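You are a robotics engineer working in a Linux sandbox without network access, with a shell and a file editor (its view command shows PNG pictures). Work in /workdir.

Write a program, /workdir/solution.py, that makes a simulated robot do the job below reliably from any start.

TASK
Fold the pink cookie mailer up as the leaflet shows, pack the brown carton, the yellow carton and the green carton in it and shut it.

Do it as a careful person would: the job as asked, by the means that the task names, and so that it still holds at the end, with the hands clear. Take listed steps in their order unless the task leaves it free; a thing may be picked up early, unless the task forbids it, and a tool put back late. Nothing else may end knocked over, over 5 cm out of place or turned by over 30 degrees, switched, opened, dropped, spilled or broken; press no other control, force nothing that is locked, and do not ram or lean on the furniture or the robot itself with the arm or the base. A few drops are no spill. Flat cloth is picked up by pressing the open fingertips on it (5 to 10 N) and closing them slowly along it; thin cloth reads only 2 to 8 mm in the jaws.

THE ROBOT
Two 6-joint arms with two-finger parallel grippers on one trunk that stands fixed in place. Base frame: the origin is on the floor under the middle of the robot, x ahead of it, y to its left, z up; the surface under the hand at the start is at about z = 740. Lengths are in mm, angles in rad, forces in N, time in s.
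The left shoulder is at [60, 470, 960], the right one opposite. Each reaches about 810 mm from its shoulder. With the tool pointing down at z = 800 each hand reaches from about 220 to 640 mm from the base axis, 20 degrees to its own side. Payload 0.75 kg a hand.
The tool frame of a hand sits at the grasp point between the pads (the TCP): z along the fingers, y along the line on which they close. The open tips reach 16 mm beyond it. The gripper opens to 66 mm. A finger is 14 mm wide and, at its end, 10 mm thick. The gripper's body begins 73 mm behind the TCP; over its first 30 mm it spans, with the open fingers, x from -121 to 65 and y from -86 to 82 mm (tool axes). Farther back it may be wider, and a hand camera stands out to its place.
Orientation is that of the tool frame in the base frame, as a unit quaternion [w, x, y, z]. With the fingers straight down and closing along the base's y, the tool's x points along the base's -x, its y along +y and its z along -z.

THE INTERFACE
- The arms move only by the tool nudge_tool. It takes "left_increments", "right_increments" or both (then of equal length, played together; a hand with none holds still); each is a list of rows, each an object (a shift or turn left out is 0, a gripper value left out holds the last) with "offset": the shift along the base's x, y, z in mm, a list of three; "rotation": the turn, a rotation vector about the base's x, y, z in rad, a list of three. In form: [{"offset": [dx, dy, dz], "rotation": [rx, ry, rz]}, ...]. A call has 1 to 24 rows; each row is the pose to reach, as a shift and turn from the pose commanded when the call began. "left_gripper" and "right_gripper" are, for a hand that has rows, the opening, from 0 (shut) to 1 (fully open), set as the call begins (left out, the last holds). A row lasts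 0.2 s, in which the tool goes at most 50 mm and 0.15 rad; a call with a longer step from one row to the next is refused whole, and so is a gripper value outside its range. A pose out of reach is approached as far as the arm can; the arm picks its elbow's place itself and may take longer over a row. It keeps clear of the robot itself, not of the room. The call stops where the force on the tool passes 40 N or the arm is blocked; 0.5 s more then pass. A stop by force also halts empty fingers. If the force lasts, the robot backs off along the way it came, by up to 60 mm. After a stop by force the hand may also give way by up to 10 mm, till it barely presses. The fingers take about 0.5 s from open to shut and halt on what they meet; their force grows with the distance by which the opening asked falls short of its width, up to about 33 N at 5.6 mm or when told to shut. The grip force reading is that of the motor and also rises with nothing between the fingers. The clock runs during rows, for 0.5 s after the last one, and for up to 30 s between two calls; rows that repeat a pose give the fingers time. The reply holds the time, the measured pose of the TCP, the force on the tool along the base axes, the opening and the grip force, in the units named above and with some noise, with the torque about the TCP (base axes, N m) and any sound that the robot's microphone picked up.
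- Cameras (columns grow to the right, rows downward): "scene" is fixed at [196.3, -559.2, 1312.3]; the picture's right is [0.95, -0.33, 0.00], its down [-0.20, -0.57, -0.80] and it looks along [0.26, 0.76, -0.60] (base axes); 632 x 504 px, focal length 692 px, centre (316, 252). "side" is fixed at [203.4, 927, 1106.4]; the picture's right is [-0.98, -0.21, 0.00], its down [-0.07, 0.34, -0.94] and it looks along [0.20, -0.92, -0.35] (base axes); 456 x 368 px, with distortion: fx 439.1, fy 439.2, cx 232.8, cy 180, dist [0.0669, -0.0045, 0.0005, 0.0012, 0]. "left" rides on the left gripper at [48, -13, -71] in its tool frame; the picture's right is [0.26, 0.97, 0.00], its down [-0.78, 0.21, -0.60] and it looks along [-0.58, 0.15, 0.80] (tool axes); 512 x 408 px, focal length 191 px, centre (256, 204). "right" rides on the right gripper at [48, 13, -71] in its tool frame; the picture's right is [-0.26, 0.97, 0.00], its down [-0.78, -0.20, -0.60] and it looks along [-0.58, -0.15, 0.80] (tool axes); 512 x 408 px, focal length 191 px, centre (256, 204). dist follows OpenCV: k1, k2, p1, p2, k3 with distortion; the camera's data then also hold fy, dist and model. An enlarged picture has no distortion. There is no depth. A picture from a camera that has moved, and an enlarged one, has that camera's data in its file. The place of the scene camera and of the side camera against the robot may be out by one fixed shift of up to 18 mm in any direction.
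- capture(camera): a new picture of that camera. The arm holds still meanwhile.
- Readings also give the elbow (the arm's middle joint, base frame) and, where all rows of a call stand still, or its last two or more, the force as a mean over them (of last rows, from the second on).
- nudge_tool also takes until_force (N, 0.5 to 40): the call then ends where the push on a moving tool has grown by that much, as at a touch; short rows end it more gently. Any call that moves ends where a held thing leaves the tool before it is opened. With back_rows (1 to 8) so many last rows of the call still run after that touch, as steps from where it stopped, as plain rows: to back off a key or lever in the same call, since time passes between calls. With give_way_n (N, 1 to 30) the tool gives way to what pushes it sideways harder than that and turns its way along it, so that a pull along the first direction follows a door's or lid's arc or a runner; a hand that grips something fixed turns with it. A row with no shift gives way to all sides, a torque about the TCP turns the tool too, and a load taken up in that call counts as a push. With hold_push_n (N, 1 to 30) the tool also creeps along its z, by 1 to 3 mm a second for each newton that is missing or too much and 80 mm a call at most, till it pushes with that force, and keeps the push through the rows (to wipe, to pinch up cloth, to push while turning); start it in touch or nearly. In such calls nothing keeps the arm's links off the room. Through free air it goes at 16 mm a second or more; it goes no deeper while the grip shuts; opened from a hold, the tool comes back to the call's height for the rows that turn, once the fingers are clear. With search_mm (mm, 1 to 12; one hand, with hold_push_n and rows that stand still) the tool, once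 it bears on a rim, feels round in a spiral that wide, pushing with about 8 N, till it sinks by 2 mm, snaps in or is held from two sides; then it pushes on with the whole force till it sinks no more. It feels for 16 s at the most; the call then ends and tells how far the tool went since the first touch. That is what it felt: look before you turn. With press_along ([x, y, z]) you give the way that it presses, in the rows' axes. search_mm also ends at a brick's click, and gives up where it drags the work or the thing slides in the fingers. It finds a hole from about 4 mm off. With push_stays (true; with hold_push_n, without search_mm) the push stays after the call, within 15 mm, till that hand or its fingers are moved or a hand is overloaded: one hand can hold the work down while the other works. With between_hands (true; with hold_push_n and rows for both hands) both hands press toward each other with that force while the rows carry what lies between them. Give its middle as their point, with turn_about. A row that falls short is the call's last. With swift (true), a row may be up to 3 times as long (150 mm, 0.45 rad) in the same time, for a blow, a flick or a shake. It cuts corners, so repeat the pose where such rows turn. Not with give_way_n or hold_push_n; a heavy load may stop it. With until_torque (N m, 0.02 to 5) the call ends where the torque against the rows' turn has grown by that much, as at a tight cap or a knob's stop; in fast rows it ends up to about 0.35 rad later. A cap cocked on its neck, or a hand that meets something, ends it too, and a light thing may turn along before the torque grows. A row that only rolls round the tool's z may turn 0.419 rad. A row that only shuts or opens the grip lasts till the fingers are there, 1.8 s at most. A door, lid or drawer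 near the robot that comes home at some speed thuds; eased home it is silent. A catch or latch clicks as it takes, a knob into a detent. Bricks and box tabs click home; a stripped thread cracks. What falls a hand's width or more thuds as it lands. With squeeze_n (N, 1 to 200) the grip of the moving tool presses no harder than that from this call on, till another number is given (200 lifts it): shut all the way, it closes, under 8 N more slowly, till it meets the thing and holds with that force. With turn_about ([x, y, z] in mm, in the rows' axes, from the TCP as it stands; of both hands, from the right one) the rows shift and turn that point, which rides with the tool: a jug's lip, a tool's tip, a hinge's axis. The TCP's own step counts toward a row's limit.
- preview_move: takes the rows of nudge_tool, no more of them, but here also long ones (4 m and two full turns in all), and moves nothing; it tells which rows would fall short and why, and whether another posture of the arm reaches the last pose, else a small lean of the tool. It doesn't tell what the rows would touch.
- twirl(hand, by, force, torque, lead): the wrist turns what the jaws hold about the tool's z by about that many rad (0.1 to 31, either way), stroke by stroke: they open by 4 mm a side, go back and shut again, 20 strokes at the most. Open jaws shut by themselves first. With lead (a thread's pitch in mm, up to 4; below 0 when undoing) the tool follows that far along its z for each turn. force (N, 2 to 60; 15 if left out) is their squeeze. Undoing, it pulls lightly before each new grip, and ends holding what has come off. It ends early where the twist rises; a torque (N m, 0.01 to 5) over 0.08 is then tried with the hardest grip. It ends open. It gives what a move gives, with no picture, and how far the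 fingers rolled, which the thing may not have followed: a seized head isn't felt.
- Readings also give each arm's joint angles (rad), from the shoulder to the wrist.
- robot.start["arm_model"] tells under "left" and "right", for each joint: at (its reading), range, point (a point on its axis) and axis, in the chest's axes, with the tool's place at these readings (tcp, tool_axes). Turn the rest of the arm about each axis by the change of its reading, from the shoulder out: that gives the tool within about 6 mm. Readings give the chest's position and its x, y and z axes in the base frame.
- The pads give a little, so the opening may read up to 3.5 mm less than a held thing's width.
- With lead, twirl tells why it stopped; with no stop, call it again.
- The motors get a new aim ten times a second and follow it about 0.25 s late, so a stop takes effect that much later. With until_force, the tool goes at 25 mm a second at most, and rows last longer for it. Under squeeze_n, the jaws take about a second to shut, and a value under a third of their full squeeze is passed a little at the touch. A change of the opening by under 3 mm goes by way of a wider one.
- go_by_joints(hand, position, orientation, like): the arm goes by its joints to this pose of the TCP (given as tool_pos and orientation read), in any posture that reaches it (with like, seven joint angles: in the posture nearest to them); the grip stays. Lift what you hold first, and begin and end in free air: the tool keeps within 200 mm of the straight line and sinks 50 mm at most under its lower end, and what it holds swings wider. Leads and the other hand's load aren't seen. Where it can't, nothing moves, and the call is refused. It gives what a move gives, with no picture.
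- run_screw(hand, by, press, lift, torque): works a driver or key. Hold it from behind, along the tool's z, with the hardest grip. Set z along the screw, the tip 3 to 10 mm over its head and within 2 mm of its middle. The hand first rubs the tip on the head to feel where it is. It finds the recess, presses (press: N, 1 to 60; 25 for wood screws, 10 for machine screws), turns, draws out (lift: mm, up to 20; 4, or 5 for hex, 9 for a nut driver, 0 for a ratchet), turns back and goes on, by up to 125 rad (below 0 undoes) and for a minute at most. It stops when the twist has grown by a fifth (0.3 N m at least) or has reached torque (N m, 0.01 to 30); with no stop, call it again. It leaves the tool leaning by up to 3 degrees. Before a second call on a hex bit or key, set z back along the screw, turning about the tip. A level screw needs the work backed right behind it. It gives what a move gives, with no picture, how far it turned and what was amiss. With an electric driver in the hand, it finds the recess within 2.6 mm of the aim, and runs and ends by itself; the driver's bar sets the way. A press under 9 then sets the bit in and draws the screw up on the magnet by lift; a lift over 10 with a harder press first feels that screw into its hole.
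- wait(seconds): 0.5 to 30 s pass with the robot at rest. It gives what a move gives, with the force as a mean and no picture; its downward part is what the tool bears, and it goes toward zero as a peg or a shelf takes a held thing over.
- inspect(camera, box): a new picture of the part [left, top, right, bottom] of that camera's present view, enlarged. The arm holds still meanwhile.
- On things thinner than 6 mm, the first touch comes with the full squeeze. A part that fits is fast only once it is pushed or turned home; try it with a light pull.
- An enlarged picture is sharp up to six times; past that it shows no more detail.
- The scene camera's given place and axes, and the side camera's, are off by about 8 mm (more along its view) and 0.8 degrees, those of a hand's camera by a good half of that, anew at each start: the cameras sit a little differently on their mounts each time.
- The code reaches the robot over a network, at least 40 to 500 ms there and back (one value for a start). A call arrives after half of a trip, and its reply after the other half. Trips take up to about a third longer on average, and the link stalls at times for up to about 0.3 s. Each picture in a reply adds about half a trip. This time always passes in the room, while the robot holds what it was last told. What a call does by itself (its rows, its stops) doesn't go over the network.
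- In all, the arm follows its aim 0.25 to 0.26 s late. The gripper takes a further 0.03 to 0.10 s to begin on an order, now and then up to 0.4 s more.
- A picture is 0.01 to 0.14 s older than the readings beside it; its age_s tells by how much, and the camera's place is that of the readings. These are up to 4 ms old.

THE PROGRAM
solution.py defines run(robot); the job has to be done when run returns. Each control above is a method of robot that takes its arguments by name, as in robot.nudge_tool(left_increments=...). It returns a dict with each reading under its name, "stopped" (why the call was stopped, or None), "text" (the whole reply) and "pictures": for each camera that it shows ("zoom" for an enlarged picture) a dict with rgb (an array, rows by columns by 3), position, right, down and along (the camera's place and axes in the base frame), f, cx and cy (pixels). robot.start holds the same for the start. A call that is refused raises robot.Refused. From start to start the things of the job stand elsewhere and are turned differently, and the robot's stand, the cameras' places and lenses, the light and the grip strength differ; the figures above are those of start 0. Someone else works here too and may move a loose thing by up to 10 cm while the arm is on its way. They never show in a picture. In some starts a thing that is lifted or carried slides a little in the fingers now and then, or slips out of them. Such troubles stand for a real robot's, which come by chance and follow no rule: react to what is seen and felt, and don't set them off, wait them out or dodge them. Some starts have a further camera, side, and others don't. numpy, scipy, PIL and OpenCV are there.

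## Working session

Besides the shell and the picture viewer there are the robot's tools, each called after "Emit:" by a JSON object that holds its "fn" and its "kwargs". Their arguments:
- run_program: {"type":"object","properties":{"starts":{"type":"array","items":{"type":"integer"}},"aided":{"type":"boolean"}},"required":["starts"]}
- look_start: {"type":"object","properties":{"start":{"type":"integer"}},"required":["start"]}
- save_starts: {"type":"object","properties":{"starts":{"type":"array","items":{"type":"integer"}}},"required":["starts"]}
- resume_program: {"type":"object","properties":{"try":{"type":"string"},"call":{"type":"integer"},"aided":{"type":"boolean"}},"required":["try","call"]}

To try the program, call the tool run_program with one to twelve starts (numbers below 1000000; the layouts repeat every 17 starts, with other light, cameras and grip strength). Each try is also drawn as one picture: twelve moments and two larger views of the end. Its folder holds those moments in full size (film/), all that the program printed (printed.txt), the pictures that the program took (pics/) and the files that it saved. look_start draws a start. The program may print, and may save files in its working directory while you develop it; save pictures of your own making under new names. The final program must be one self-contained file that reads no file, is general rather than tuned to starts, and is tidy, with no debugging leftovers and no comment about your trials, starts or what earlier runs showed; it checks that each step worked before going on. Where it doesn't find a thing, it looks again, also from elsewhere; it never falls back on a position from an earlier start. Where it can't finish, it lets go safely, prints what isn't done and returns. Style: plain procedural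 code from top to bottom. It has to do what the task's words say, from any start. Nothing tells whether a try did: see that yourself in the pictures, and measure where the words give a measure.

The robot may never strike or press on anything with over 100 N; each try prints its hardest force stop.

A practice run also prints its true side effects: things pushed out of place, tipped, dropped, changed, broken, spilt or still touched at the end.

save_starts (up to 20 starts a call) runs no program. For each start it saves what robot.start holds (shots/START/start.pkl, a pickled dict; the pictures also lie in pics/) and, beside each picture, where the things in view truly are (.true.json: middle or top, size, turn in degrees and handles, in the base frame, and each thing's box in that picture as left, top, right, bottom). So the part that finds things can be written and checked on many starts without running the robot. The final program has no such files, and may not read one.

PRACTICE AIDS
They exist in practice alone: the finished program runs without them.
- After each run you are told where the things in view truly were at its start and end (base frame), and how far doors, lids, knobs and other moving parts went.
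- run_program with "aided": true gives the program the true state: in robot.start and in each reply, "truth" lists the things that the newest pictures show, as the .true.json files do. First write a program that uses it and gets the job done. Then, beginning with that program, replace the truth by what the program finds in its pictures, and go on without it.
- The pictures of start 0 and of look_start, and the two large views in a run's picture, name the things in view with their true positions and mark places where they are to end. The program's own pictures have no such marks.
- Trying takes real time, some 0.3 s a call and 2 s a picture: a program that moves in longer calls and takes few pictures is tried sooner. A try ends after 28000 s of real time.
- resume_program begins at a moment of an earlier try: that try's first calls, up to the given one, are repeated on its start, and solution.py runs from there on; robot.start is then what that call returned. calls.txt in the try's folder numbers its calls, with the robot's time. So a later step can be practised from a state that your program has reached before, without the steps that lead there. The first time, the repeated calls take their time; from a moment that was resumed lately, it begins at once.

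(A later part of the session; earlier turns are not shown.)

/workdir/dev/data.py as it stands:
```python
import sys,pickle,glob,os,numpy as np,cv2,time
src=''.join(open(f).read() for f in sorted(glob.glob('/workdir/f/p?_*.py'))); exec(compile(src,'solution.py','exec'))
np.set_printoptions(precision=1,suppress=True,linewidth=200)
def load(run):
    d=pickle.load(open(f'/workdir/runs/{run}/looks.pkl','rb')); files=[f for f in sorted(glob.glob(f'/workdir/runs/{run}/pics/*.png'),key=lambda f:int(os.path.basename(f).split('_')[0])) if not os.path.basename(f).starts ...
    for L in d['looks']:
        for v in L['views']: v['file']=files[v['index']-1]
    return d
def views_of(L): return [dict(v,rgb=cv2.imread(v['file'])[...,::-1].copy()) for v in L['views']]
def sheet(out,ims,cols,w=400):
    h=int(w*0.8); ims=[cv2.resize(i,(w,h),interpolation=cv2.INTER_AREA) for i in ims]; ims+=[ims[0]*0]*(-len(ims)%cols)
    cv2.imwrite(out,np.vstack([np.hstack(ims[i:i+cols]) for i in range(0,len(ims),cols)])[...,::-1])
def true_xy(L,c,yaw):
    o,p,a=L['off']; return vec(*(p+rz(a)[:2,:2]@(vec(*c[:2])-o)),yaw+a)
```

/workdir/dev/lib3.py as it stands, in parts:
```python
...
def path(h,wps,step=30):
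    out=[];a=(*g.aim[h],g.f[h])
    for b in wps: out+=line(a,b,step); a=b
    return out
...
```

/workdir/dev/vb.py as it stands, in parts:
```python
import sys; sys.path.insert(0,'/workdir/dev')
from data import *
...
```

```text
truly, at the start (base frame, mm): pink cookie mailer middle [377.0, 93.0, 741.0], turned -64.0 degrees; brown carton middle [342.0, -130.0, 754.0], turned 79.0 degrees; pink cookie mailer inside top [380.0, 95.0, 743.0], turned -64.0 degrees; yellow carton middle [573.0, -59.0, 754.0], turned -37.0 degrees; green carton middle [549.0, -219.0, 754.0], turned -20.0 degrees; pink cookie mailer front wall middle [305.0, 59.0, 741.0], turned to 0.0 degrees (shut 90.0, open 0.0); pink cookie mailer left front ear middle [257.0, 160.0, 741.0], turned to -0.0 degrees (shut 90.0, open 0.0); pink cookie mailer left outer wall middle [323.0, 204.0, 741.0], turned to -0.0 degrees (shut 90.0, open 0.0); pink cookie mailer back wall middle [449.0, 129.0, 741.0], turned to -0.0 degrees (shut 90.0, open 0.0); pink cookie mailer left wall top middle [309.0, 233.0, 741.0], turned to -0.0 degrees (shut 90.0, open 0.0); pink cookie mailer right front ear middle [355.0, -42.0, 741.0], turned to -0.0 degrees (shut 90.0, open 0.0); pink cookie mailer left back ear middle [399.0, 229.0, 741.0], turned to 0.0 degrees (shut 90.0, open 0.0); pink cookie mailer right outer wall middle [430.0, -17.0, 741.0], turned to -0.0 degrees (shut 90.0, open 0.0); pink cookie mailer left inner wall middle [296.0, 261.0, 741.0], turned to -0.0 degrees (shut 90.0, open 0.0); pink cookie mailer right back ear middle [497.0, 27.0, 741.0], turned to 0.0 degrees (shut 90.0, open 0.0); pink cookie mailer right wall top middle [444.0, -46.0, 741.0], turned to -0.0 degrees (shut 90.0,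 open 0.0)
truly, at the end (base frame, mm): pink cookie mailer middle [370.0, 25.0, 741.0], turned -89.0 degrees; brown carton middle [350.0, -248.0, 754.0], turned 91.0 degrees; pink cookie mailer inside top [374.0, 25.0, 743.0], turned -89.0 degrees; yellow carton middle [468.0, -243.0, 754.0], turned -89.0 degrees; green carton middle [560.0, -245.0, 754.0], turned -89.0 degrees; pink cookie mailer left inner wall middle [369.0, 130.0, 806.0], turned to 69.4 degrees (shut 90.0, open 0.0); pink cookie mailer left wall top middle [368.0, 155.0, 790.0], turned to 32.4 degrees (shut 90.0, open 0.0); pink cookie mailer right lid wing middle [465.0, -77.0, 841.0], turned to -0.8 degrees (shut 90.0, open 0.0); pink cookie mailer left lid wing middle [462.0, 129.0, 842.0], turned to 0.8 degrees (shut 90.0, open 0.0); pink cookie mailer right front ear middle [340.0, -66.0, 771.0], turned to 86.7 degrees (shut 90.0, open 0.0); pink cookie mailer left front ear middle [338.0, 115.0, 771.0], turned to 88.1 degrees (shut 90.0, open 0.0); pink cookie mailer tuck flap middle [492.0, 27.0, 911.0], turned to 0.0 degrees (shut 90.0, open 0.0); pink cookie mailer left outer wall middle [369.0, 137.0, 764.0], turned to 51.5 degrees (shut 90.0, open 0.0); pink cookie mailer right back ear middle [414.0, -73.0, 775.0], turned to 66.9 degrees (shut 90.0, open 0.0); pink cookie mailer left back ear middle [410.0, 119.0, 775.0], turned to 82.1 degrees (shut 90.0, open 0.0); pink cookie mailer lid middle [463.0, 26.0, 841.0], turned to -0.3 degrees (shut 90.0, open 0.0)
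truly, parts that move: pink cookie mailer front wall turns from 90 (shut) to 0 (open) degrees: 0 at the start, -5.5 to 144 on the way, 85.8 at the end; pink cookie mailer left front ear turns from 90 (shut) to 0 (open) degrees: -0 at the start, -42.7 to 153.6 on the way, 88.1 at the end; pink cookie mailer left outer wall turns from 90 (shut) to 0 (open) degrees: -0 at the start, -1.8 to 90.5 on the way, 51.5 at the end; pink cookie mailer back wall turns from 90 (shut) to 0 (open) degrees: -0 at the start, -0 to 133.5 on the way, 67.6 at the end; pink cookie mailer left wall top turns from 90 (shut) to 0 (open) degrees: -0 at the start, -0 to 60.9 on the way, 32.4 at the end; pink cookie mailer right front ear turns from 90 (shut) to 0 (open) degrees: -0 at the start, -16.7 to 153.3 on the way, 86.7 at the end; pink cookie mailer left back ear turns from 90 (shut) to 0 (open) degrees: 0 at the start, 0 to 142.9 on the way, 82.1 at the end; pink cookie mailer right outer wall turns from 90 (shut) to 0 (open) degrees: -0 at the start, -0.8 to 5.1 on the way, 0.8 at the end
cal 48 104.4 [386.3  89.3  25. ] off [ 9.3 -3.7] -1.0 ['left', 'right', 'scene', 'side']
119 t248 slide_blank |  [386.3  89.3  25. ]
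139 t282 rfb |  [323.  131.4  25. ]
   200 jump [375.  20.   0.] -> [392.2  25.2   6. ] quick=False
200 t389 crease_front | front=36 back=74 lfe=-4 [392.2  25.2   6. ]
   218 jump [392.2  25.2   6. ] -> [408.3  27.9  13. ] quick=False
218 t428 fold_ears left | front=85 back=74 lfe=-22 rfe=-5 [408.3  27.9  13. ]
247 t485 fold_ears right | front=86 back=66 lfe=88 lbe=82 rfe=-5 [376.1  19.5   0. ]
277 t544 shut_side left | front=86 back=68 lfe=88 lbe=82 rfe=88 rbe=79 [376.1  19.5   0. ]
330 t623 shut_side left | front=90 back=86 lfe=88 lbe=82 lo=47 lt=32 li=69 rfe=87 rbe=67 [367.3  31.6  -4. ]
   STOP 348 t654 roll_side:1386<shut_side:1443 l tip[ 2.3 66.2 61.9] 
shut_side: stopped in row 15 (left hand): the force on the tool passed its limit at 48 N (the readings are from after the stop); the commanded pose is now the measured one
361 t671 shut_side left | front=89 back=71 lfe=88 lbe=82 lo=50 lt=32 li=69 rfe=87 rbe=67 [377.1  18.4  -2. ]
   STOP 379 t701 roll_side:1386<shut_side:1443 l tip[ 2.1 63.8 62.9] 
shut_side: stopped in row 14 (left hand): the force on the tool passed its limit at 45 N (the readings are from after the stop); the commanded pose is now the measured one
392 t718 shut_side left | front=89 back=68 lfe=88 lbe=82 lo=52 lt=32 li=69 rfe=87 rbe=67 [378.2  21.4   0. ]
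END 392 t718 real 20:50+1433 pics 118 | front=89 back=68 lfe=88 lbe=82 lo=52 lt=32 li=69 rfe=87 rbe=67 [378.2  21.4   0. ]

start 9: the program ran to its end; ended at 750 s after 404 calls; force stops 2, the hardest at 47 N; side effects: none; picture: runs/103_start9/film.png
truly, at the start (base frame, mm): pink cookie mailer middle [251.0, 62.0, 741.0], turned -101.0 degrees; brown carton middle [323.0, -202.0, 754.0], turned -5.0 degrees; pink cookie mailer inside top [254.0, 61.0, 743.0], turned -101.0 degrees; yellow carton middle [525.0, -94.0, 754.0], turned 89.0 degrees; green carton middle [419.0, -224.0, 754.0], turned -177.0 degrees; pink cookie mailer back wall middle [330.0, 47.0, 741.0], turned to -0.0 degrees (shut 90.0, open 0.0); pink cookie mailer right lid wing middle [388.0, -69.0, 741.0], turned to 0.0 degrees (shut 90.0, open 0.0); pink cookie mailer lid middle [407.0, 32.0, 741.0], turned to -0.0 degrees (shut 90.0, open 0.0); pink cookie mailer left back ear middle [349.0, 158.0, 741.0], turned to 0.0 degrees (shut 90.0, open 0.0); pink cookie mailer right back ear middle [307.0, -63.0, 741.0], turned to 0.0 degrees (shut 90.0, open 0.0); pink cookie mailer left lid wing middle [427.0, 134.0, 741.0], turned to 0.0 degrees (shut 90.0, open 0.0); pink cookie mailer left outer wall middle [273.0, 182.0, 741.0], turned to -0.0 degrees (shut 90.0, open 0.0); pink cookie mailer right inner wall middle [216.0, -121.0, 741.0], turned to -0.0 degrees (shut 90.0, open 0.0); pink cookie mailer tuck flap middle [481.0, 18.0, 741.0], turned to -0.0 degrees (shut 90.0, open 0.0); pink cookie mailer right wall top middle [222.0, -90.0, 741.0], turned to -0.0 degrees (shut 90.0, open 0.0); pink cookie mailer left wall top middle [279.0, 214.0, 741.0],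 turned to -0.0 degrees (shut 90.0, open 0.0)
truly, at the end (base frame, mm): pink cookie mailer middle [374.0, 23.0, 741.0], turned -89.0 degrees; brown carton middle [313.0, -250.0, 754.0], turned 91.0 degrees; pink cookie mailer inside top [378.0, 23.0, 743.0], turned -89.0 degrees; yellow carton middle [528.0, -252.0, 754.0], turned 90.0 degrees; green carton middle [419.0, -252.0, 754.0], turned 90.0 degrees; pink cookie mailer left inner wall middle [373.0, 128.0, 806.0], turned to 69.7 degrees (shut 90.0, open 0.0); pink cookie mailer left wall top middle [373.0, 153.0, 790.0], turned to 32.6 degrees (shut 90.0, open 0.0); pink cookie mailer right lid wing middle [469.0, -79.0, 841.0], turned to 1.3 degrees (shut 90.0, open 0.0); pink cookie mailer left lid wing middle [468.0, 127.0, 841.0], turned to 0.1 degrees (shut 90.0, open 0.0); pink cookie mailer right front ear middle [343.0, -72.0, 771.0], turned to 76.9 degrees (shut 90.0, open 0.0); pink cookie mailer left front ear middle [342.0, 114.0, 771.0], turned to 87.9 degrees (shut 90.0, open 0.0); pink cookie mailer left outer wall middle [373.0, 135.0, 764.0], turned to 51.5 degrees (shut 90.0, open 0.0); pink cookie mailer right back ear middle [417.0, -69.0, 776.0], turned to 82.6 degrees (shut 90.0, open 0.0); pink cookie mailer tuck flap middle [499.0, 24.0, 910.0], turned to -0.0 degrees (shut 90.0, open 0.0); pink cookie mailer left back ear middle [415.0, 117.0, 776.0], turned to 81.2 degrees (shut 90.0, open 0.0); pink cookie mailer lid middle [468.0, 24.0, 841.0], turned to -0.6 degrees (shut 90.0, open 0.0)
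truly, parts that move: pink cookie mailer back wall turns from 90 (shut) to 0 (open) degrees: -0 at the start, -0 to 133.8 on the way, 67 at the end; pink cookie mailer right lid wing turns from 90 (shut) to 0 (open) degrees: 0 at the start, 0 to 3.4 on the way, 1.3 at the end; pink cookie mailer lid turns from 90 (shut) to 0 (open) degrees: -0 at the start, -0.7 to 1.4 on the way, -0.6 at the end; pink cookie mailer left back ear turns from 90 (shut) to 0 (open) degrees: 0 at the start, 0 to 141.1 on the way, 81.2 at the end; pink cookie mailer right back ear turns from 90 (shut) to 0 (open) degrees: 0 at the start, 0 to 145.8 on the way, 82.6 at the end; pink cookie mailer left lid wing turns from 90 (shut) to 0 (open) degrees: 0 at the start, 0 to 0.9 on the way, 0.1 at the end; pink cookie mailer left outer wall turns from 90 (shut) to 0 (open) degrees: -0 at the start, -1.5 to 90.5 on the way, 51.5 at the end; pink cookie mailer right inner wall turns from 90 (shut) to 0 (open) degrees: -0 at the start, -0 to 1.8 on the way, 1.3 at the end
cal 48 97.3 [254.7  60.9 -10.5] off [ 3.7 -1.1] 0.5 ['left', 'right', 'scene', 'side']
118 t232 slide_blank |  [254.7  60.9 -10.5]
137 t264 rfb |  [322.1 125.5  20.5]
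   209 jump [375.  20.   0.] -> [390.   26.1   5.5] quick=False
209 t398 crease_front | front=38 back=74 lfe=-4 [390.   26.1   5.5]
   227 jump [390.   26.1   5.5] -> [407.   29.3  13.5] quick=False
227 t440 fold_ears left | front=85 back=74 lfe=-21 [407.   29.3  13.5]
256 t499 fold_ears right | front=85 back=66 lfe=92 lbe=81 [377.1  20.    0.5]
286 t560 shut_side left | front=85 back=69 lfe=92 lbe=81 rfe=90 rbe=84 [377.1  22.    0.5]
340 t644 shut_side left | front=90 back=86 lfe=87 lbe=81 lo=47 lt=33 li=70 rfe=88 rbe=83 [368.1  22.9   4.5]
   STOP 360 t680 roll_side:1386<shut_side:1443 l tip[ 2.4 65.9 61.3] 
shut_side: stopped in row 15 (left hand): the force on the tool passed its limit at 46 N (the readings are from after the stop); the commanded pose is now the measured one
373 t698 shut_side left | front=89 back=70 lfe=87 lbe=81 lo=52 lt=33 li=70 rfe=77 rbe=83 [378.1  14.    1.5]
   STOP 391 t732 roll_side:1386<shut_side:1443 l tip[ 2.5 64.1 63. ] 
shut_side: stopped in row 14 (left hand): the force on the tool passed its limit at 47 N (the readings are from after the stop); the commanded pose is now the measured one
404 t749 shut_side left | front=90 back=68 lfe=88 lbe=81 lo=52 lt=33 li=70 rfe=77 rbe=83 [378.1  23.    1.5]
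END 404 t749 real 20:50+1454 pics 121 | front=90 back=68 lfe=88 lbe=81 lo=52 lt=33 li=70 rfe=77 rbe=83 [378.1  23.    1.5]

start 13: the program ran to its end; ended at 801 s after 458 calls; force stops 3, the hardest at 53 N; side effects: none; picture: runs/103_start13/film.png
truly, at the start (base frame, mm): pink cookie mailer middle [403.0, 130.0, 741.0], turned -128.0 degrees; brown carton middle [333.0, -163.0, 754.0], turned -83.0 degrees; pink cookie mailer inside top [406.0, 127.0, 743.0], turned -128.0 degrees; yellow carton middle [443.0, -192.0, 754.0], turned 20.0 degrees; green carton middle [592.0, -176.0, 754.0], turned 14.0 degrees; pink cookie mailer right outer wall middle [328.0, 32.0, 741.0], turned to -0.0 degrees (shut 90.0, open 0.0); pink cookie mailer right front ear middle [272.0, 89.0, 741.0], turned to -0.0 degrees (shut 90.0, open 0.0); pink cookie mailer front wall middle [339.0, 178.0, 741.0], turned to 0.0 degrees (shut 90.0, open 0.0); pink cookie mailer right wall top middle [308.0, 7.0, 741.0], turned to -0.0 degrees (shut 90.0, open 0.0); pink cookie mailer right back ear middle [397.0, -8.0, 741.0], turned to 0.0 degrees (shut 90.0, open 0.0); pink cookie mailer back wall middle [467.0, 80.0, 741.0], turned to -0.0 degrees (shut 90.0, open 0.0); pink cookie mailer right inner wall middle [289.0, -18.0, 741.0], turned to -0.0 degrees (shut 90.0, open 0.0); pink cookie mailer left front ear middle [409.0, 267.0, 741.0], turned to -0.0 degrees (shut 90.0, open 0.0); pink cookie mailer left outer wall middle [478.0, 227.0, 741.0], turned to -0.0 degrees (shut 90.0, open 0.0); pink cookie mailer right lid wing middle [466.0, -50.0, 741.0], turned to 0.0 degrees (shut 90.0, open 0.0); pink cookie mailer lid middle [529.0, 32.0, 741.0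], turned to -0.0 degrees (shut 90.0, open 0.0)
truly, at the end (base frame, mm): pink cookie mailer middle [379.0, 20.0, 741.0], turned -91.0 degrees; brown carton middle [336.0, -259.0, 754.0], turned -91.0 degrees; pink cookie mailer inside top [383.0, 20.0, 743.0], turned -91.0 degrees; yellow carton middle [444.0, -255.0, 754.0], turned 89.0 degrees; green carton middle [592.0, -176.0, 754.0], turned 14.0 degrees; pink cookie mailer left inner wall middle [380.0, 130.0, 816.0], turned to 7.3 degrees (shut 90.0, open 0.0); pink cookie mailer left wall top middle [380.0, 148.0, 790.0], turned to 66.8 degrees (shut 90.0, open 0.0); pink cookie mailer right lid wing middle [475.0, -84.0, 840.0], turned to -0.1 degrees (shut 90.0, open 0.0); pink cookie mailer right front ear middle [348.0, -73.0, 770.0], turned to 80.6 degrees (shut 90.0, open 0.0); pink cookie mailer left lid wing middle [478.0, 122.0, 839.0], turned to -1.2 degrees (shut 90.0, open 0.0); pink cookie mailer left front ear middle [350.0, 112.0, 770.0], turned to 85.2 degrees (shut 90.0, open 0.0); pink cookie mailer left outer wall middle [380.0, 132.0, 764.0], turned to 51.5 degrees (shut 90.0, open 0.0); pink cookie mailer right back ear middle [421.0, -72.0, 776.0], turned to 84.5 degrees (shut 90.0, open 0.0); pink cookie mailer left back ear middle [423.0, 111.0, 776.0], turned to 87.0 degrees (shut 90.0, open 0.0); pink cookie mailer tuck flap middle [509.0, 19.0, 907.0], turned to -0.0 degrees (shut 90.0, open 0.0); pink cookie mailer front wall middle [326.0, 21.0, 770.0], turned to 87.6 degrees (shut 90.0, open 0.0)
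truly, parts that move: pink cookie mailer right outer wall turns from 90 (shut) to 0 (open) degrees: -0 at the start, -0.2 to 5.3 on the way, 0.9 at the end; pink cookie mailer right front ear turns from 90 (shut) to 0 (open) degrees: -0 at the start, -24.5 to 161.7 on the way, 80.6 at the end; pink cookie mailer front wall turns from 90 (shut) to 0 (open) degrees: 0 at the start, -6 to 147 on the way, 87.6 at the end; pink cookie mailer right wall top turns from 90 (shut) to 0 (open) degrees: -0 at the start, -0.4 to 2.2 on the way, 1.3 at the end; pink cookie mailer right back ear turns from 90 (shut) to 0 (open) degrees: 0 at the start, -4.6 to 147.2 on the way, 84.5 at the end; pink cookie mailer back wall turns from 90 (shut) to 0 (open) degrees: -0 at the start, -0 to 132.4 on the way, 65.2 at the end; pink cookie mailer right inner wall turns from 90 (shut) to 0 (open) degrees: -0 at the start, -0 to 1.8 on the way, 1.3 at the end; pink cookie mailer left front ear turns from 90 (shut) to 0 (open) degrees: -0 at the start, -24.6 to 147.7 on the way, 85.2 at the end
cal 45 93.9 [401.9 130.6 -37.1] off [-1.1  0.6] 0.9 ['left', 'right', 'scene', 'side']
91 t170 slide_blank |  [401.9 130.6 -37.1]
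   105 jump [319. 135.  25.] -> [346.8 141.7  13.9] quick=False
111 t206 slide_blank |  [346.8 141.7  13.9]
130 t236 rfb |  [320.8 136.3  23.9]
   STOP 146 t266 scoop_front:1216<raise_front_and_back:1246 l tip[   
raise_front_and_back: stopped in row 13 (left hand): the force on the tool passed its limit at 40 N (the readings are from after the stop); the commanded pose is now the measured one
160 t285 rfb | front=10 [331.7 143.5  25.9]
   220 jump [375.  20.   0.] -> [396.7  23.5   6.9] quick=False
220 t390 crease_front | front=35 back=74 [396.7  23.5   6.9]
   238 jump [396.7  23.5   6.9] -> [411.6  26.8  14.9] quick=False
238 t430 fold_ears left | front=87 back=74 lfe=-6 rfe=-10 [411.6  26.8  14.9]
267 t488 fold_ears right | front=87 back=65 lfe=85 lbe=82 rfe=-10 [375.8  18.2   0.9]
297 t547 shut_side left | front=87 back=68 lfe=85 lbe=82 rfe=93 rbe=78 [377.7  21.2  -0.1]
354 t634 fold_ears right | front=90 back=86 lfe=85 lbe=80 lo=47 lt=35 li=67 rfe=84 rbe=17 [350.7  20.8   2.9]
fold_ears: the front wall isn't in the fingers
   370 jump [350.7  20.8   2.9] -> [375.2  51.2  21.9] quick=False
370 t658 fold_ears right | front=88 back=70 lfe=85 lbe=82 lo=48 lt=35 li=67 rfe=84 rbe=17 [375.2  51.2  21.9]
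   383 jump [375.  20.   0.] -> [381.   65.3   2.9] quick=False
396 t702 shut_side left | front=88 back=72 lfe=85 lbe=87 lo=50 lt=34 li=67 rfe=84 rbe=85 [381.   64.3   1.9]
   STOP 414 t734 roll_side:1386<shut_side:1443 l tip[ 4.2 75.4 56.1] 
shut_side: stopped in row 15 (left hand): the force on the tool passed its limit at 45 N (the readings are from after the stop); the commanded pose is now the measured one
427 t752 shut_side left | front=88 back=62 lfe=85 lbe=87 lo=52 lt=67 li=7 rfe=81 rbe=84 [379.8  17.3   0.9]
   STOP 445 t784 roll_side:1386<shut_side:1443 l tip[ 2.9 62.6 62.1] 
shut_side: stopped in row 15 (left hand): the force on the tool passed its limit at 53 N (the readings are from after the stop); the commanded pose is now the measured one
458 t801 shut_side left | front=88 back=64 lfe=85 lbe=87 lo=52 lt=67 li=7 rfe=81 rbe=84 [379.7  20.3  -0.1]
END 458 t801 real 20:50+1677 pics 147 | front=88 back=64 lfe=85 lbe=87 lo=52 lt=67 li=7 rfe=81 rbe=84 [379.7  20.3  -0.1]

start 16: the program ran to its end; ended at 776 s after 410 calls; force stops 1, the hardest at 40 N; side effects: none; picture: runs/103_start16/film.png
truly, at the start (base frame, mm): pink cookie mailer middle [407.0, 256.0, 741.0], turned -102.0 degrees; brown carton middle [506.0, -246.0, 754.0], turned 154.0 degrees; pink cookie mailer inside top [411.0, 255.0, 743.0], turned -102.0 degrees; yellow carton middle [422.0, -128.0, 754.0], turned 77.0 degrees; green carton middle [465.0, 33.0, 754.0], turned -112.0 degrees; pink cookie mailer left outer wall middle [432.0, 376.0, 741.0], turned to -0.0 degrees (shut 90.0, open 0.0); pink cookie mailer left back ear middle [508.0, 350.0, 741.0], turned to 0.0 degrees (shut 90.0, open 0.0); pink cookie mailer left wall top middle [439.0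, 408.0, 741.0], turned to -0.0 degrees (shut 90.0, open 0.0); pink cookie mailer back wall middle [487.0, 240.0, 741.0], turned to -0.0 degrees (shut 90.0, open 0.0); pink cookie mailer left front ear middle [353.0, 382.0, 741.0], turned to -0.0 degrees (shut 90.0, open 0.0); pink cookie mailer left inner wall middle [445.0, 439.0, 741.0], turned to -0.0 degrees (shut 90.0, open 0.0); pink cookie mailer front wall middle [329.0, 272.0, 741.0], turned to 0.0 degrees (shut 90.0, open 0.0); pink cookie mailer left lid wing middle [585.0, 325.0, 741.0], turned to 0.0 degrees (shut 90.0, open 0.0); pink cookie mailer right inner wall middle [370.0, 73.0, 741.0], turned to -0.0 degrees (shut 90.0, open 0.0); pink cookie mailer lid middle [564.0, 224.0, 741.0], turned to -0.0 degrees (shut 90.0, open 0.0); pink cookie mailer right wall top middle [376.0, 104.0, 741.0], turned to -0.0 degrees (shut 90.0, open 0.0)
truly, at the end (base frame, mm): pink cookie mailer middle [387.0, 75.0, 741.0], turned -62.0 degrees; brown carton middle [510.0, -252.0, 754.0], turned 90.0 degrees; pink cookie mailer inside top [391.0, 77.0, 743.0], turned -62.0 degrees; yellow carton middle [421.0, -251.0, 754.0], turned 90.0 degrees; green carton middle [326.0, -249.0, 754.0], turned 90.0 degrees; pink cookie mailer left lid wing middle [412.0, 204.0, 845.0], turned to -1.4 degrees (shut 90.0, open 0.0); pink cookie mailer left inner wall middle [336.0, 173.0, 805.0], turned to 68.3 degrees (shut 90.0, open 0.0); pink cookie mailer tuck flap middle [477.0, 122.0, 918.0], turned to 0.0 degrees (shut 90.0, open 0.0); pink cookie mailer left wall top middle [325.0, 194.0, 787.0], turned to 33.2 degrees (shut 90.0, open 0.0); pink cookie mailer lid middle [459.0, 112.0, 845.0], turned to -0.4 degrees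 (shut 90.0, open 0.0); pink cookie mailer left back ear middle [378.0, 173.0, 774.0], turned to 86.3 degrees (shut 90.0, open 0.0); pink cookie mailer left front ear middle [318.0, 140.0, 771.0], turned to 92.7 degrees (shut 90.0, open 0.0); pink cookie mailer left outer wall middle [335.0, 176.0, 763.0], turned to 46.9 degrees (shut 90.0, open 0.0); pink cookie mailer right front ear middle [402.0, -22.0, 771.0], turned to 82.7 degrees (shut 90.0, open 0.0); pink cookie mailer front wall middle [340.0, 50.0, 770.0], turned to 85.7 degrees (shut 90.0, open 0.0); pink cookie mailer right lid wing middle [507.0, 21.0, 846.0], turned to 0.1 degrees (shut 90.0, open 0.0)
truly, parts that move: pink cookie mailer left outer wall turns from 90 (shut) to 0 (open) degrees: -0 at the start, -2.2 to 90.6 on the way, 46.9 at the end; pink cookie mailer left back ear turns from 90 (shut) to 0 (open) degrees: 0 at the start, 0 to 149.3 on the way, 86.3 at the end; pink cookie mailer left wall top turns from 90 (shut) to 0 (open) degrees: -0 at the start, -0.5 to 63.2 on the way, 33.2 at the end; pink cookie mailer back wall turns from 90 (shut) to 0 (open) degrees: -0 at the start, -0 to 133.9 on the way, 74.3 at the end; pink cookie mailer left front ear turns from 90 (shut) to 0 (open) degrees: -0 at the start, -39.2 to 159.7 on the way, 92.7 at the end; pink cookie mailer left inner wall turns from 90 (shut) to 0 (open) degrees: -0 at the start, -0.2 to 117.6 on the way, 68.3 at the end; pink cookie mailer front wall turns from 90 (shut) to 0 (open) degrees: 0 at the start, -7 to 143.9 on the way, 85.7 at the end; pink cookie mailer left lid wing turns from 90 (shut) to 0 (open) degrees: 0 at the start, -1.6 to 1 on the way, -1.4 at the end
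cal 46 142.2 [401.5 254.7 -11.6] off [-5.5 -1.3] 0.4 ['left', 'right', 'scene', 'side']
116 t276 slide_blank |  [401.5 254.7 -11.6]
   131 jump [319. 135.  25.] -> [327.1 171.1  17.4] quick=False
137 t314 slide_blank |  [327.1 171.1  17.4]
156 t342 rfb |  [321.4 135.   24.4]
   STOP 172 t371 scoop_front:1216<raise_front_and_back:1246 l tip[   
raise_front_and_back: stopped in row 12 (left hand): the force on the tool passed its limit at 40 N (the readings are from after the stop); the commanded pose is now the measured one
186 t389 rfb | front=4 [332.4 143.1  25.4]
   247 jump [375.  20.   0.] -> [394.3  22.6   5.4] quick=False
247 t493 crease_front | front=36 back=74 lfe=-3 [394.3  22.6   5.4]
   265 jump [394.3  22.6   5.4] -> [412.2  25.7  13.4] quick=False
265 t533 fold_ears left | front=85 back=74 lfe=-20 rfe=-5 [412.2  25.7  13.4]
294 t590 fold_ears right | front=86 back=66 lfe=93 lbe=86 rfe=-4 [377.3  22.5   0.4]
323 t647 shut_side left | front=86 back=67 lfe=93 lbe=86 rfe=84 rbe=81 [376.3  17.5  -0.6]
378 t730 fold_ears right | front=90 back=86 lfe=88 lbe=86 lo=45 lt=33 li=68 rfe=83 rbe=17 [356.3  23.3   2.4]
fold_ears: the front wall isn't in the fingers
   394 jump [356.3  23.3   2.4] -> [379.1  49.5  21.4] quick=False
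394 t752 fold_ears right | front=86 back=86 lfe=88 lbe=86 lo=47 lt=33 li=68 rfe=83 rbe=17 [379.1  49.5  21.4]
fold_ears: the front wall isn't in the fingers
   410 jump [379.1  49.5  21.4] -> [382.9  73.5  28.4] quick=False
410 t776 fold_ears right | front=86 back=86 lfe=93 lbe=86 lo=47 lt=33 li=68 rfe=83 rbe=17 [382.9  73.5  28.4]
END 410 t776 real 20:50+1571 pics 130 | front=86 back=86 lfe=93 lbe=86 lo=47 lt=33 li=68 rfe=83 rbe=17 [382.9  73.5  28.4]

start 1: the program ran to its end; ended at 932 s after 450 calls; force stops 2, the hardest at 49 N; side effects: none; picture: runs/103_start1/film.png
truly, at the start (base frame, mm): pink cookie mailer middle [309.0, 154.0, 741.0], turned -75.0 degrees; brown carton middle [279.0, -114.0, 754.0], turned -33.0 degrees; pink cookie mailer inside top [312.0, 155.0, 743.0], turned -75.0 degrees; yellow carton middle [332.0, -209.0, 754.0], turned 101.0 degrees; green carton middle [393.0, -110.0, 754.0], turned -100.0 degrees; pink cookie mailer right inner wall middle [356.0, -27.0, 741.0], turned to -0.0 degrees (shut 90.0, open 0.0); pink cookie mailer back wall middle [387.0, 174.0, 741.0], turned to -0.0 degrees (shut 90.0, open 0.0); pink cookie mailer right wall top middle [348.0, 4.0, 741.0], turned to -0.0 degrees (shut 90.0, open 0.0); pink cookie mailer lid middle [463.0, 194.0, 741.0], turned to -0.0 degrees (shut 90.0, open 0.0); pink cookie mailer left back ear middle [357.0, 282.0, 741.0], turned to 0.0 degrees (shut 90.0, open 0.0); pink cookie mailer left lid wing middle [437.0, 294.0, 741.0], turned to 0.0 degrees (shut 90.0, open 0.0); pink cookie mailer left outer wall middle [277.0, 272.0, 741.0], turned to -0.0 degrees (shut 90.0, open 0.0); pink cookie mailer right outer wall middle [340.0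, 35.0, 741.0], turned to -0.0 degrees (shut 90.0, open 0.0); pink cookie mailer right front ear middle [261.0, 25.0, 741.0], turned to -0.0 degrees (shut 90.0, open 0.0); pink cookie mailer right back ear middle [414.0, 65.0, 741.0], turned to 0.0 degrees (shut 90.0, open 0.0); pink cookie mailer left wall top middle [269.0, 303.0, 741.0], turned to -0.0 degrees (shut 90.0, open 0.0)
truly, at the end (base frame, mm): pink cookie mailer middle [373.0, 12.0, 741.0], turned -90.0 degrees; brown carton middle [419.0, -251.0, 754.0], turned -90.0 degrees; pink cookie mailer inside top [377.0, 12.0, 743.0], turned -90.0 degrees; yellow carton middle [330.0, -255.0, 754.0], turned -90.0 degrees; green carton middle [512.0, -253.0, 754.0], turned -90.0 degrees; pink cookie mailer left inner wall middle [373.0, 120.0, 806.0], turned to 69.7 degrees (shut 90.0, open 0.0); pink cookie mailer right lid wing middle [464.0, -91.0, 842.0], turned to 0.9 degrees (shut 90.0, open 0.0); pink cookie mailer left wall top middle [374.0, 144.0, 789.0], turned to 32.2 degrees (shut 90.0, open 0.0); pink cookie mailer left lid wing middle [466.0, 115.0, 842.0], turned to 0.5 degrees (shut 90.0, open 0.0); pink cookie mailer right front ear middle [342.0, -78.0, 770.0], turned to 89.0 degrees (shut 90.0, open 0.0); pink cookie mailer left front ear middle [343.0, 104.0, 770.0], turned to 85.6 degrees (shut 90.0, open 0.0); pink cookie mailer tuck flap middle [494.0, 11.0, 911.0], turned to 0.0 degrees (shut 90.0, open 0.0); pink cookie mailer right back ear middle [414.0, -85.0, 775.0], turned to 72.4 degrees (shut 90.0, open 0.0); pink cookie mailer left outer wall middle [373.0, 125.0, 763.0], turned to 48.8 degrees (shut 90.0, open 0.0); pink cookie mailer lid middle [465.0, 12.0, 841.0],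 turned to 0.3 degrees (shut 90.0, open 0.0); pink cookie mailer left back ear middle [415.0, 104.0, 776.0], turned to 83.6 degrees (shut 90.0, open 0.0)
truly, parts that move: pink cookie mailer right inner wall turns from 90 (shut) to 0 (open) degrees: -0 at the start, -0 to 1.8 on the way, 1.3 at the end; pink cookie mailer back wall turns from 90 (shut) to 0 (open) degrees: -0 at the start, -0 to 132 on the way, 67.5 at the end; pink cookie mailer right wall top turns from 90 (shut) to 0 (open) degrees: -0 at the start, -0.3 to 2.3 on the way, 1.2 at the end; pink cookie mailer lid turns from 90 (shut) to 0 (open) degrees: -0 at the start, -0.1 to 1 on the way, 0.3 at the end; pink cookie mailer left back ear turns from 90 (shut) to 0 (open) degrees: 0 at the start, 0 to 144.6 on the way, 83.6 at the end; pink cookie mailer left lid wing turns from 90 (shut) to 0 (open) degrees: 0 at the start, 0 to 0.7 on the way, 0.5 at the end; pink cookie mailer left outer wall turns from 90 (shut) to 0 (open) degrees: -0 at the start, -0.2 to 90.5 on the way, 48.8 at the end; pink cookie mailer right outer wall turns from 90 (shut) to 0 (open) degrees: -0 at the start, -0.4 to 5.2 on the way, 0.8 at the end
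cal 47 120.5 [312.8 156.3  14.6] off [3.8 2.3] -0.4 ['left', 'right', 'scene', 'side']
   53 yellow seen None true [ 333.3 -206.9  190.6] z 754.0 tilt 0
114 t254 slide_blank |  [312.8 156.3  14.6]
133 t289 rfb |  [318.7 139.2  23.6]
191 t407 rfb |  [324.7 138.2  26.6]
252 t531 crease_front | front=39 back=74 [383.9  22.8   4.6]
   270 jump [383.9  22.8   4.6] -> [396.9  26.7  11.6] quick=False
270 t576 fold_ears left | front=87 back=74 lfe=-6 rfe=-9 [396.9  26.7  11.6]
300 t644 fold_ears right | front=87 back=66 lfe=86 lbe=84 rfe=-9 [374.8  16.9  -0.4]
331 t714 shut_side left | front=86 back=68 lfe=86 lbe=84 rfe=94 rbe=82 [375.9  21.9  -0.4]
385 t809 shut_side left | front=90 back=86 lfe=86 lbe=84 lo=45 lt=32 li=70 rfe=92 rbe=72 [360.9  27.   -1.4]
   STOP 404 t850 roll_side:1386<shut_side:1443 l tip[ 2.6 68.1 60.2] 
shut_side: stopped in row 15 (left hand): the force on the tool passed its limit at 47 N (the readings are from after the stop); the commanded pose is now the measured one
417 t869 shut_side left | front=90 back=70 lfe=86 lbe=84 lo=47 lt=32 li=70 rfe=89 rbe=72 [372.8  13.9  -0.4]
   STOP 437 t911 roll_side:1386<shut_side:1443 l tip[ 3.5 65.9 60.8] 
shut_side: stopped in row 15 (left hand): the force on the tool passed its limit at 49 N (the readings are from after the stop); the commanded pose is now the measured one
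450 t930 shut_side left | front=90 back=68 lfe=86 lbe=84 lo=49 lt=32 li=70 rfe=89 rbe=72 [375.8  13.9  -0.4]
END 450 t930 real 20:50+1805 pics 136 | front=90 back=68 lfe=86 lbe=84 lo=49 lt=32 li=70 rfe=89 rbe=72 [375.8  13.9  -0.4]

start 7: the program ran to its end; ended at 715 s after 400 calls; force stops 2, the hardest at 46 N; side effects: none; picture: runs/103_start7/film.png
truly, at the start (base frame, mm): pink cookie mailer middle [249.0, 115.0, 741.0], turned -83.0 degrees; brown carton middle [500.0, -305.0, 754.0], turned -12.0 degrees; pink cookie mailer inside top [253.0, 115.0, 743.0], turned -83.0 degrees; yellow carton middle [470.0, -45.0, 754.0], turned -73.0 degrees; green carton middle [506.0, -183.0, 754.0], turned -110.0 degrees; pink cookie mailer right inner wall middle [271.0, -70.0, 741.0], turned to -0.0 degrees (shut 90.0, open 0.0); pink cookie mailer back wall middle [329.0, 125.0, 741.0], turned to -0.0 degrees (shut 90.0, open 0.0); pink cookie mailer lid middle [407.0, 134.0, 741.0], turned to -0.0 degrees (shut 90.0, open 0.0); pink cookie mailer right back ear middle [341.0, 13.0, 741.0], turned to 0.0 degrees (shut 90.0, open 0.0); pink cookie mailer right wall top middle [268.0, -39.0, 741.0], turned to -0.0 degrees (shut 90.0, open 0.0); pink cookie mailer right lid wing middle [420.0, 32.0, 741.0], turned to 0.0 degrees (shut 90.0, open 0.0); pink cookie mailer right outer wall middle [264.0, -7.0, 741.0], turned to -0.0 degrees (shut 90.0, open 0.0); pink cookie mailer left back ear middle [313.0, 236.0, 741.0], turned to 0.0 degrees (shut 90.0, open 0.0); pink cookie mailer tuck flap middle [481.0, 144.0, 741.0], turned to -0.0 degrees (shut 90.0, open 0.0); pink cookie mailer left lid wing middle [394.0, 237.0, 741.0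], turned to 0.0 degrees (shut 90.0, open 0.0); pink cookie mailer left outer wall middle [233.0, 236.0, 741.0], turned to -0.0 degrees (shut 90.0, open 0.0)
truly, at the end (base frame, mm): pink cookie mailer middle [377.0, 16.0, 741.0], turned -91.0 degrees; brown carton middle [500.0, -305.0, 754.0], turned -12.0 degrees; pink cookie mailer inside top [381.0, 16.0, 743.0], turned -91.0 degrees; yellow carton middle [338.0, -258.0, 754.0], turned -91.0 degrees; green carton middle [427.0, -257.0, 754.0], turned -91.0 degrees; pink cookie mailer left inner wall middle [379.0, 121.0, 807.0], turned to 68.0 degrees (shut 90.0, open 0.0); pink cookie mailer left wall top middle [380.0, 146.0, 791.0], turned to 32.8 degrees (shut 90.0, open 0.0); pink cookie mailer right lid wing middle [469.0, -89.0, 841.0], turned to -0.9 degrees (shut 90.0, open 0.0); pink cookie mailer left lid wing middle [473.0, 117.0, 841.0], turned to 0.6 degrees (shut 90.0, open 0.0); pink cookie mailer left front ear middle [348.0, 107.0, 770.0], turned to 88.8 degrees (shut 90.0, open 0.0); pink cookie mailer right front ear middle [344.0, -75.0, 770.0], turned to 85.6 degrees (shut 90.0, open 0.0); pink cookie mailer tuck flap middle [501.0, 13.0, 910.0], turned to -0.0 degrees (shut 90.0, open 0.0); pink cookie mailer left outer wall middle [379.0, 127.0, 764.0], turned to 51.7 degrees (shut 90.0, open 0.0); pink cookie mailer left back ear middle [421.0, 108.0, 776.0], turned to 82.3 degrees (shut 90.0, open 0.0); pink cookie mailer right back ear middle [418.0, -83.0, 775.0], turned to 68.5 degrees (shut 90.0, open 0.0); pink cookie mailer lid middle [471.0, 14.0, 841.0], turned to -0.2 degrees (shut 90.0, open 0.0)
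truly, parts that move: pink cookie mailer right inner wall turns from 90 (shut) to 0 (open) degrees: -0 at the start, -0 to 1.8 on the way, 1.3 at the end; pink cookie mailer back wall turns from 90 (shut) to 0 (open) degrees: -0 at the start, -0 to 88.2 on the way, 66.9 at the end; pink cookie mailer lid turns from 90 (shut) to 0 (open) degrees: -0 at the start, -0.2 to 1.4 on the way, -0.2 at the end; pink cookie mailer right back ear turns from 90 (shut) to 0 (open) degrees: 0 at the start, 0 to 142.5 on the way, 68.5 at the end; pink cookie mailer right wall top turns from 90 (shut) to 0 (open) degrees: -0 at the start, -0.2 to 2.2 on the way, 1.3 at the end; pink cookie mailer right lid wing turns from 90 (shut) to 0 (open) degrees: 0 at the start, -1 to 0.3 on the way, -0.9 at the end; pink cookie mailer right outer wall turns from 90 (shut) to 0 (open) degrees: -0 at the start, -0.3 to 5 on the way, 0.9 at the end; pink cookie mailer left back ear turns from 90 (shut) to 0 (open) degrees: 0 at the start, -0.1 to 143.2 on the way, 82.3 at the end
cal 48 97.0 [249.2 118.9   7.9] off [0.2 3.9] 0.9 ['left', 'right', 'scene', 'side']
set_aside: the yellow carton isn't in the fingers
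114 t213 slide_blank |  [249.2 118.9   7.9]
133 t243 rfb |  [312.  133.9  21.9]
   205 jump [375.  20.   0.] -> [394.8  23.3   5.9] quick=False
205 t373 crease_front | front=36 back=74 [394.8  23.3   5.9]
   223 jump [394.8  23.3   5.9] -> [409.8  26.5  12.9] quick=False
223 t413 fold_ears left | front=87 back=74 lfe=-6 rfe=-10 [409.8  26.5  12.9]
253 t474 fold_ears right | front=86 back=65 lfe=89 lbe=82 rfe=-10 [377.9  20.   -0.1]
283 t534 shut_side left | front=86 back=68 lfe=89 lbe=82 rfe=87 rbe=82 [378.8  21.   -0.1]
337 t615 shut_side left | front=87 back=86 lfe=89 lbe=82 lo=46 lt=33 li=68 rfe=86 rbe=68 [372.8  21.9  -4.1]
   STOP 356 t649 roll_side:1386<shut_side:1443 l tip[ 2.1 60.8 62.2] 
shut_side: stopped in row 15 (left hand): the force on the tool passed its limit at 44 N (the readings are from after the stop); the commanded pose is now the measured one
369 t666 shut_side left | front=87 back=70 lfe=89 lbe=82 lo=52 lt=33 li=68 rfe=86 rbe=68 [381.8  21.1  -0.1]
   STOP 387 t698 roll_side:1386<shut_side:1443 l tip[ 1.4 63.7 61.6] 
shut_side: stopped in row 15 (left hand): the force on the tool passed its limit at 46 N (the readings are from after the stop); the commanded pose is now the measured one
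400 t715 shut_side left | front=87 back=68 lfe=89 lbe=82 lo=52 lt=33 li=68 rfe=86 rbe=68 [378.8  22.   -0.1]
END 400 t715 real 20:50+1402 pics 121 | front=87 back=68 lfe=89 lbe=82 lo=52 lt=33 li=68 rfe=86 rbe=68 [378.8  22.   -0.1]
```

```bash
cd /workdir; awk '/==== shut_side/{c++} c==1' runs/103_start8/trace.txt | grep -v "picture:" | cut -c1-230 | sed 's/pink cookie mailer//g'
```

```text
==== shut_side left
278 t549 pinch_front:1131<shut_side:1442 r tip[-52.9 -76.7  84.6] err[-0.1 -1.   0.3] F[-2.3 -2.9  0.9] w50.1 
      front=86 back=68 lfe=88 lbe=82 rfe=88 rbe=79 [376.1  19.5   0. ]
281 t551 pinch_front:1133<shut_side:1442 r tip[-52.5 -56.4  27.3] err[ 0.3 -1.2 -0.7] F[-3.1 -4.   1.7] w50.1 
282 t552 pinch_front:1135<shut_side:1442 r tip[-52.1 -54.4  27.2] err[ 0.6  0.7 -0.8] F[-0.  -0.8  6. ] w2.5 
283 t553 seat:1102<pinch_front:1137 r tip[-52.1 -54.4  27.2] err[ 0.6  0.7 -0.8] F[ 3.6  4.4 10.3] w2.5 
284 t554 carry:1112<pinch_front:1138 r tip[-50.1 -54.   28.7] err[1.  0.5 1.6] F[-0.3 -1.7 -2.1] w2.5 
285 t555 look:926<pinch_front:1139 l tip[-45.2 104.5 220.4] err[ 2.7 -1.7  0.4] F[ 3.2 -3.1  0.3] w66.2 
      front=88 back=70 lfe=88 lbe=82 rfe=88 rbe=79 [378.2  20.4  -1. ]
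289 t559 roll_side:1379<shut_side:1443 l tip[  1.2 266.   89. ] err[-0.6  1.1 -1.1] F[ 1.4 -0.8  0.9] w0.1 
290 t561 roll_side:1380<shut_side:1443 r tip[-50.8 -62.8  52.6] err[ 0.4 -0.  -1.4] F[ 2.8  4.5 -2.6] w2.5 
291 t563 roll_side:1381<shut_side:1443 l tip[  1.3 193.9  28.4] err[-0.4  2.  -1.7] F[-3.5  3.6  2.5] w0.1 
292 t565 roll_side:1382<shut_side:1443 l tip[  2.  177.6  33.7] err[ 0.2  1.3 -1.1] F[-2.1  1.2 -3.7] w0.1 r tip[-51.3 -56.   27.9] err[-0.1 -0.5  0.8] F[-2.9 -5.1  2.4] w2.5 
293 t570 roll_side:1383<shut_side:1443 l tip[ 5.2 91.1 86.8] err[3.4 5.3 0.1] F[-3.4  6.8  1.6] w0.1 
294 t571 roll_side:1385<shut_side:1443 l tip[  3.9 112.9  89.4] err[2.  0.7 2.4] F[ 4.6 -3.6  1.3] w51.8 
295 t575 roll_side:1386<shut_side:1443 l tip[ 1.7 74.9 17.9] err[-0.1  0.7 -0.1] F[ 1.9 -2.3  2.5] w52.0 
296 t576 shut_side:1445 l tip[-0.7 77.7 14.4] err[-0.4 -0.6 -3.6] F[ 4.4 -6.7 -3.9] w38.8 
297 t578 unpinch:1116<shut_side:1446 r tip[-51.4 -54.4  26.8] err[-0.3  1.2 -0.4] F[-0.5 -0.8  1.6] w49.8 
298 t579 unpinch:1117<shut_side:1446 r tip[-50.4 -75.3  82.1] err[ 0.7  0.8 -1.5] F[ 2.6  5.1 -2.4] w49.8 
299 t581 unpinch:1118<shut_side:1446 r tip[ -50.7 -144.   132.4] err[ 0.4  2.  -1.2] F[ 2.3  3.9 -1.3] w49.8 
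300 t586 look:926<shut_side:1447 r tip[ -46.  -104.6  220.5] err[0.5 1.5 1. ] F[ 0.5  0.3 -1.4] w65.7 
      front=86 back=68 lfe=89 lbe=89 lo=88 lt=47 li=100 rfe=88 rbe=79 [377.2  24.4  -1. ]
304 t590 right_back_wall:1402<shut_side:1448 r tip[  52.1 -177.6   87.3] err[-1.1 -0.3 -0.5] F[-4.9 -0.8  1.7] w65.7 
305 t592 right_back_wall:1403<shut_side:1448 r tip[  42.9 -100.1   42.9] err[-0.6  0.3 -0.9] F[-4.7 -2.9  2.1] w65.7 
306 t594 right_back_wall:1405<shut_side:1448 r tip[ 37.8 -79.6  31.1] err[-0.3  0.3  0.6] F[-4.7 -3.2  2.8] w65.7 
307 t596 right_back_wall:1406<shut_side:1448 r tip[ 38.3 -79.1  30.2] err[ 0.1  0.8 -0.3] F[-2.4 -0.9  0.6] w47.7 
308 t597 right_back_wall:1407<shut_side:1448 r tip[ 33.4 -77.4  35.7] err[ 5.8  2.3 12.8] F[3.8 2.7 0.9] w48.9 
309 t598 right_back_wall:1408<shut_side:1448 r tip[ 27.2 -80.2  19.8] err[ 0.2 -0.3 -2.4] F[ 0.  -1.2  6.7] w47.8 
310 t600 click_side:1414<shut_side:1449 l tip[ 1.1 81.  18.6] err[ 1.2  0.8 -1.3] F[ 4.2 -5.9 -3.4] w35.9 
311 t601 click_side:1414<shut_side:1449 l tip[ 1.1 85.8 21.5] err[ 1.3  0.5 -1.4] F[ 4.6 -6.2 -2.7] w22.5 
312 t602 click_side:1414<shut_side:1449 l tip[-0.9 92.  18.6] err[-0.6  2.6 -7.4] F[ 4.7 -8.6 -0.6] w8.8 
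313 t603 click_side:1416<shut_side:1449 l tip[-3.8 92.8 15. ] err[ -3.5   3.4 -10.9] F[ 2.3 -6.5  4.5] w8.6 
314 t604 click_side:1418<shut_side:1449 l tip[-4.8 92.4 14.4] err[ -4.4   3.1 -11.5] F[ 2.1 -6.2  2.5] w8.5 
315 t604 click_side:1418<shut_side:1449 l tip[-4.8 92.4 14.4] err[ -4.4   3.1 -11.5] F[ 1.  -4.8  2.7] w8.7 
316 t605 click_side:1418<shut_side:1449 l tip[-6.  92.5 13.4] err[ -5.5   3.1 -12.5] F[ 1.7 -5.   3.1] w9.1 
317 t606 click_side:1420<shut_side:1449 l tip[ 2.2 88.4 22.8] err[ 2.4 -0.8 -1.2] F[-1.6 -0.2 -3.3] w40.2 
318 t608 click_side:1421<shut_side:1449 l tip[-10.8  89.3  97.4] err[-0.6  0.  -2.6] F[-0.3  1.  -2.2] w40.3 
319 t608 shut_side:1451 r tip[ 30.4 -80.   23.1] err[ 1.4 -0.1 -1.2] F[-3.9 -2.7  2.2] w65.9 
320 t611 shut_side:1453 r tip[  34.  -185.7   84.3] err[ 1.5  1.5 -0.8] F[ 4.1  2.2 -3.2] w65.9 
321 t612 press_side:1428<shut_side:1456 l tip[-2.3 87.8 80.2] err[ 0.8 -0.4  0.2] F[-1.9  2.9  1.9] w0.0 
322 t614 press_side:1429<shut_side:1456 l tip[-1.9 85.5 68.8] err[ 1.1 -2.5  6.8] F[-0.3 -1.3 18.4] w0.0 
323 t615 press_side:1430<shut_side:1456 l tip[-1.9 85.2 68.3] err[ 1.1 -2.8  6.3] F[ 1.8 -7.2 28.4] w0.0 
324 t617 press_side:1431<shut_side:1456 l tip[ -1.4  89.7 100.7] err[ 1.8  1.4 -1.2] F[-0.7 -0.5 -2.9] w0.0 
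325 t618 press_side:1432<shut_side:1456 l tip[ -2.3 177.1 142. ] err[ 0.9 -1.1  0.1] F[ 3.8 -3.  -1.2] w0.0 
326 t623 look:926 l tip[-48.2 105.  220.3] err[ 1.6 -0.3  0.3] F[ 2.5 -3.4  0.9] w66.1 r tip[ -45.7 -106.9  218.9] err[ 0.8 -0.7 -0.6] F[-0.1 -1.  -2.6] w65.9 
      front=90 back=86 lfe=88 lbe=82 lo=47 lt=32 li=69 rfe=87 rbe=67 [367.3  31.6  -4. ]
```

```bash
cd /workdir; cat > dev/sh.py <<'E'
import sys; sys.path.insert(0,'/workdir/dev')
from data import *
# sh.py run n0 n1 [cams] [w]
d=load(sys.argv[1]); a,b=int(sys.argv[2]),int(sys.argv[3]); cams=sys.argv[4].split(',') if len(sys.argv)>4 else None; ims=[]
for L in d['looks']:
    if a<=L['n']<=b and L['kind']=='track':
        for v in views_of(L):
            if cams is None or v['name'] in cams:
                im=v['rgb'].copy(); cv2.putText(im,f"{L['n']} {v['name']}",(5,25),0,.8,(255,255,0),2); ims.append(im)
sheet('v/s.png',ims,min(4,len(ims)),int(sys.argv[5]) if len(sys.argv)>5 else 400)
E
python3 dev/sh.py 103_start8 295 330
```

```text
(no output)
```

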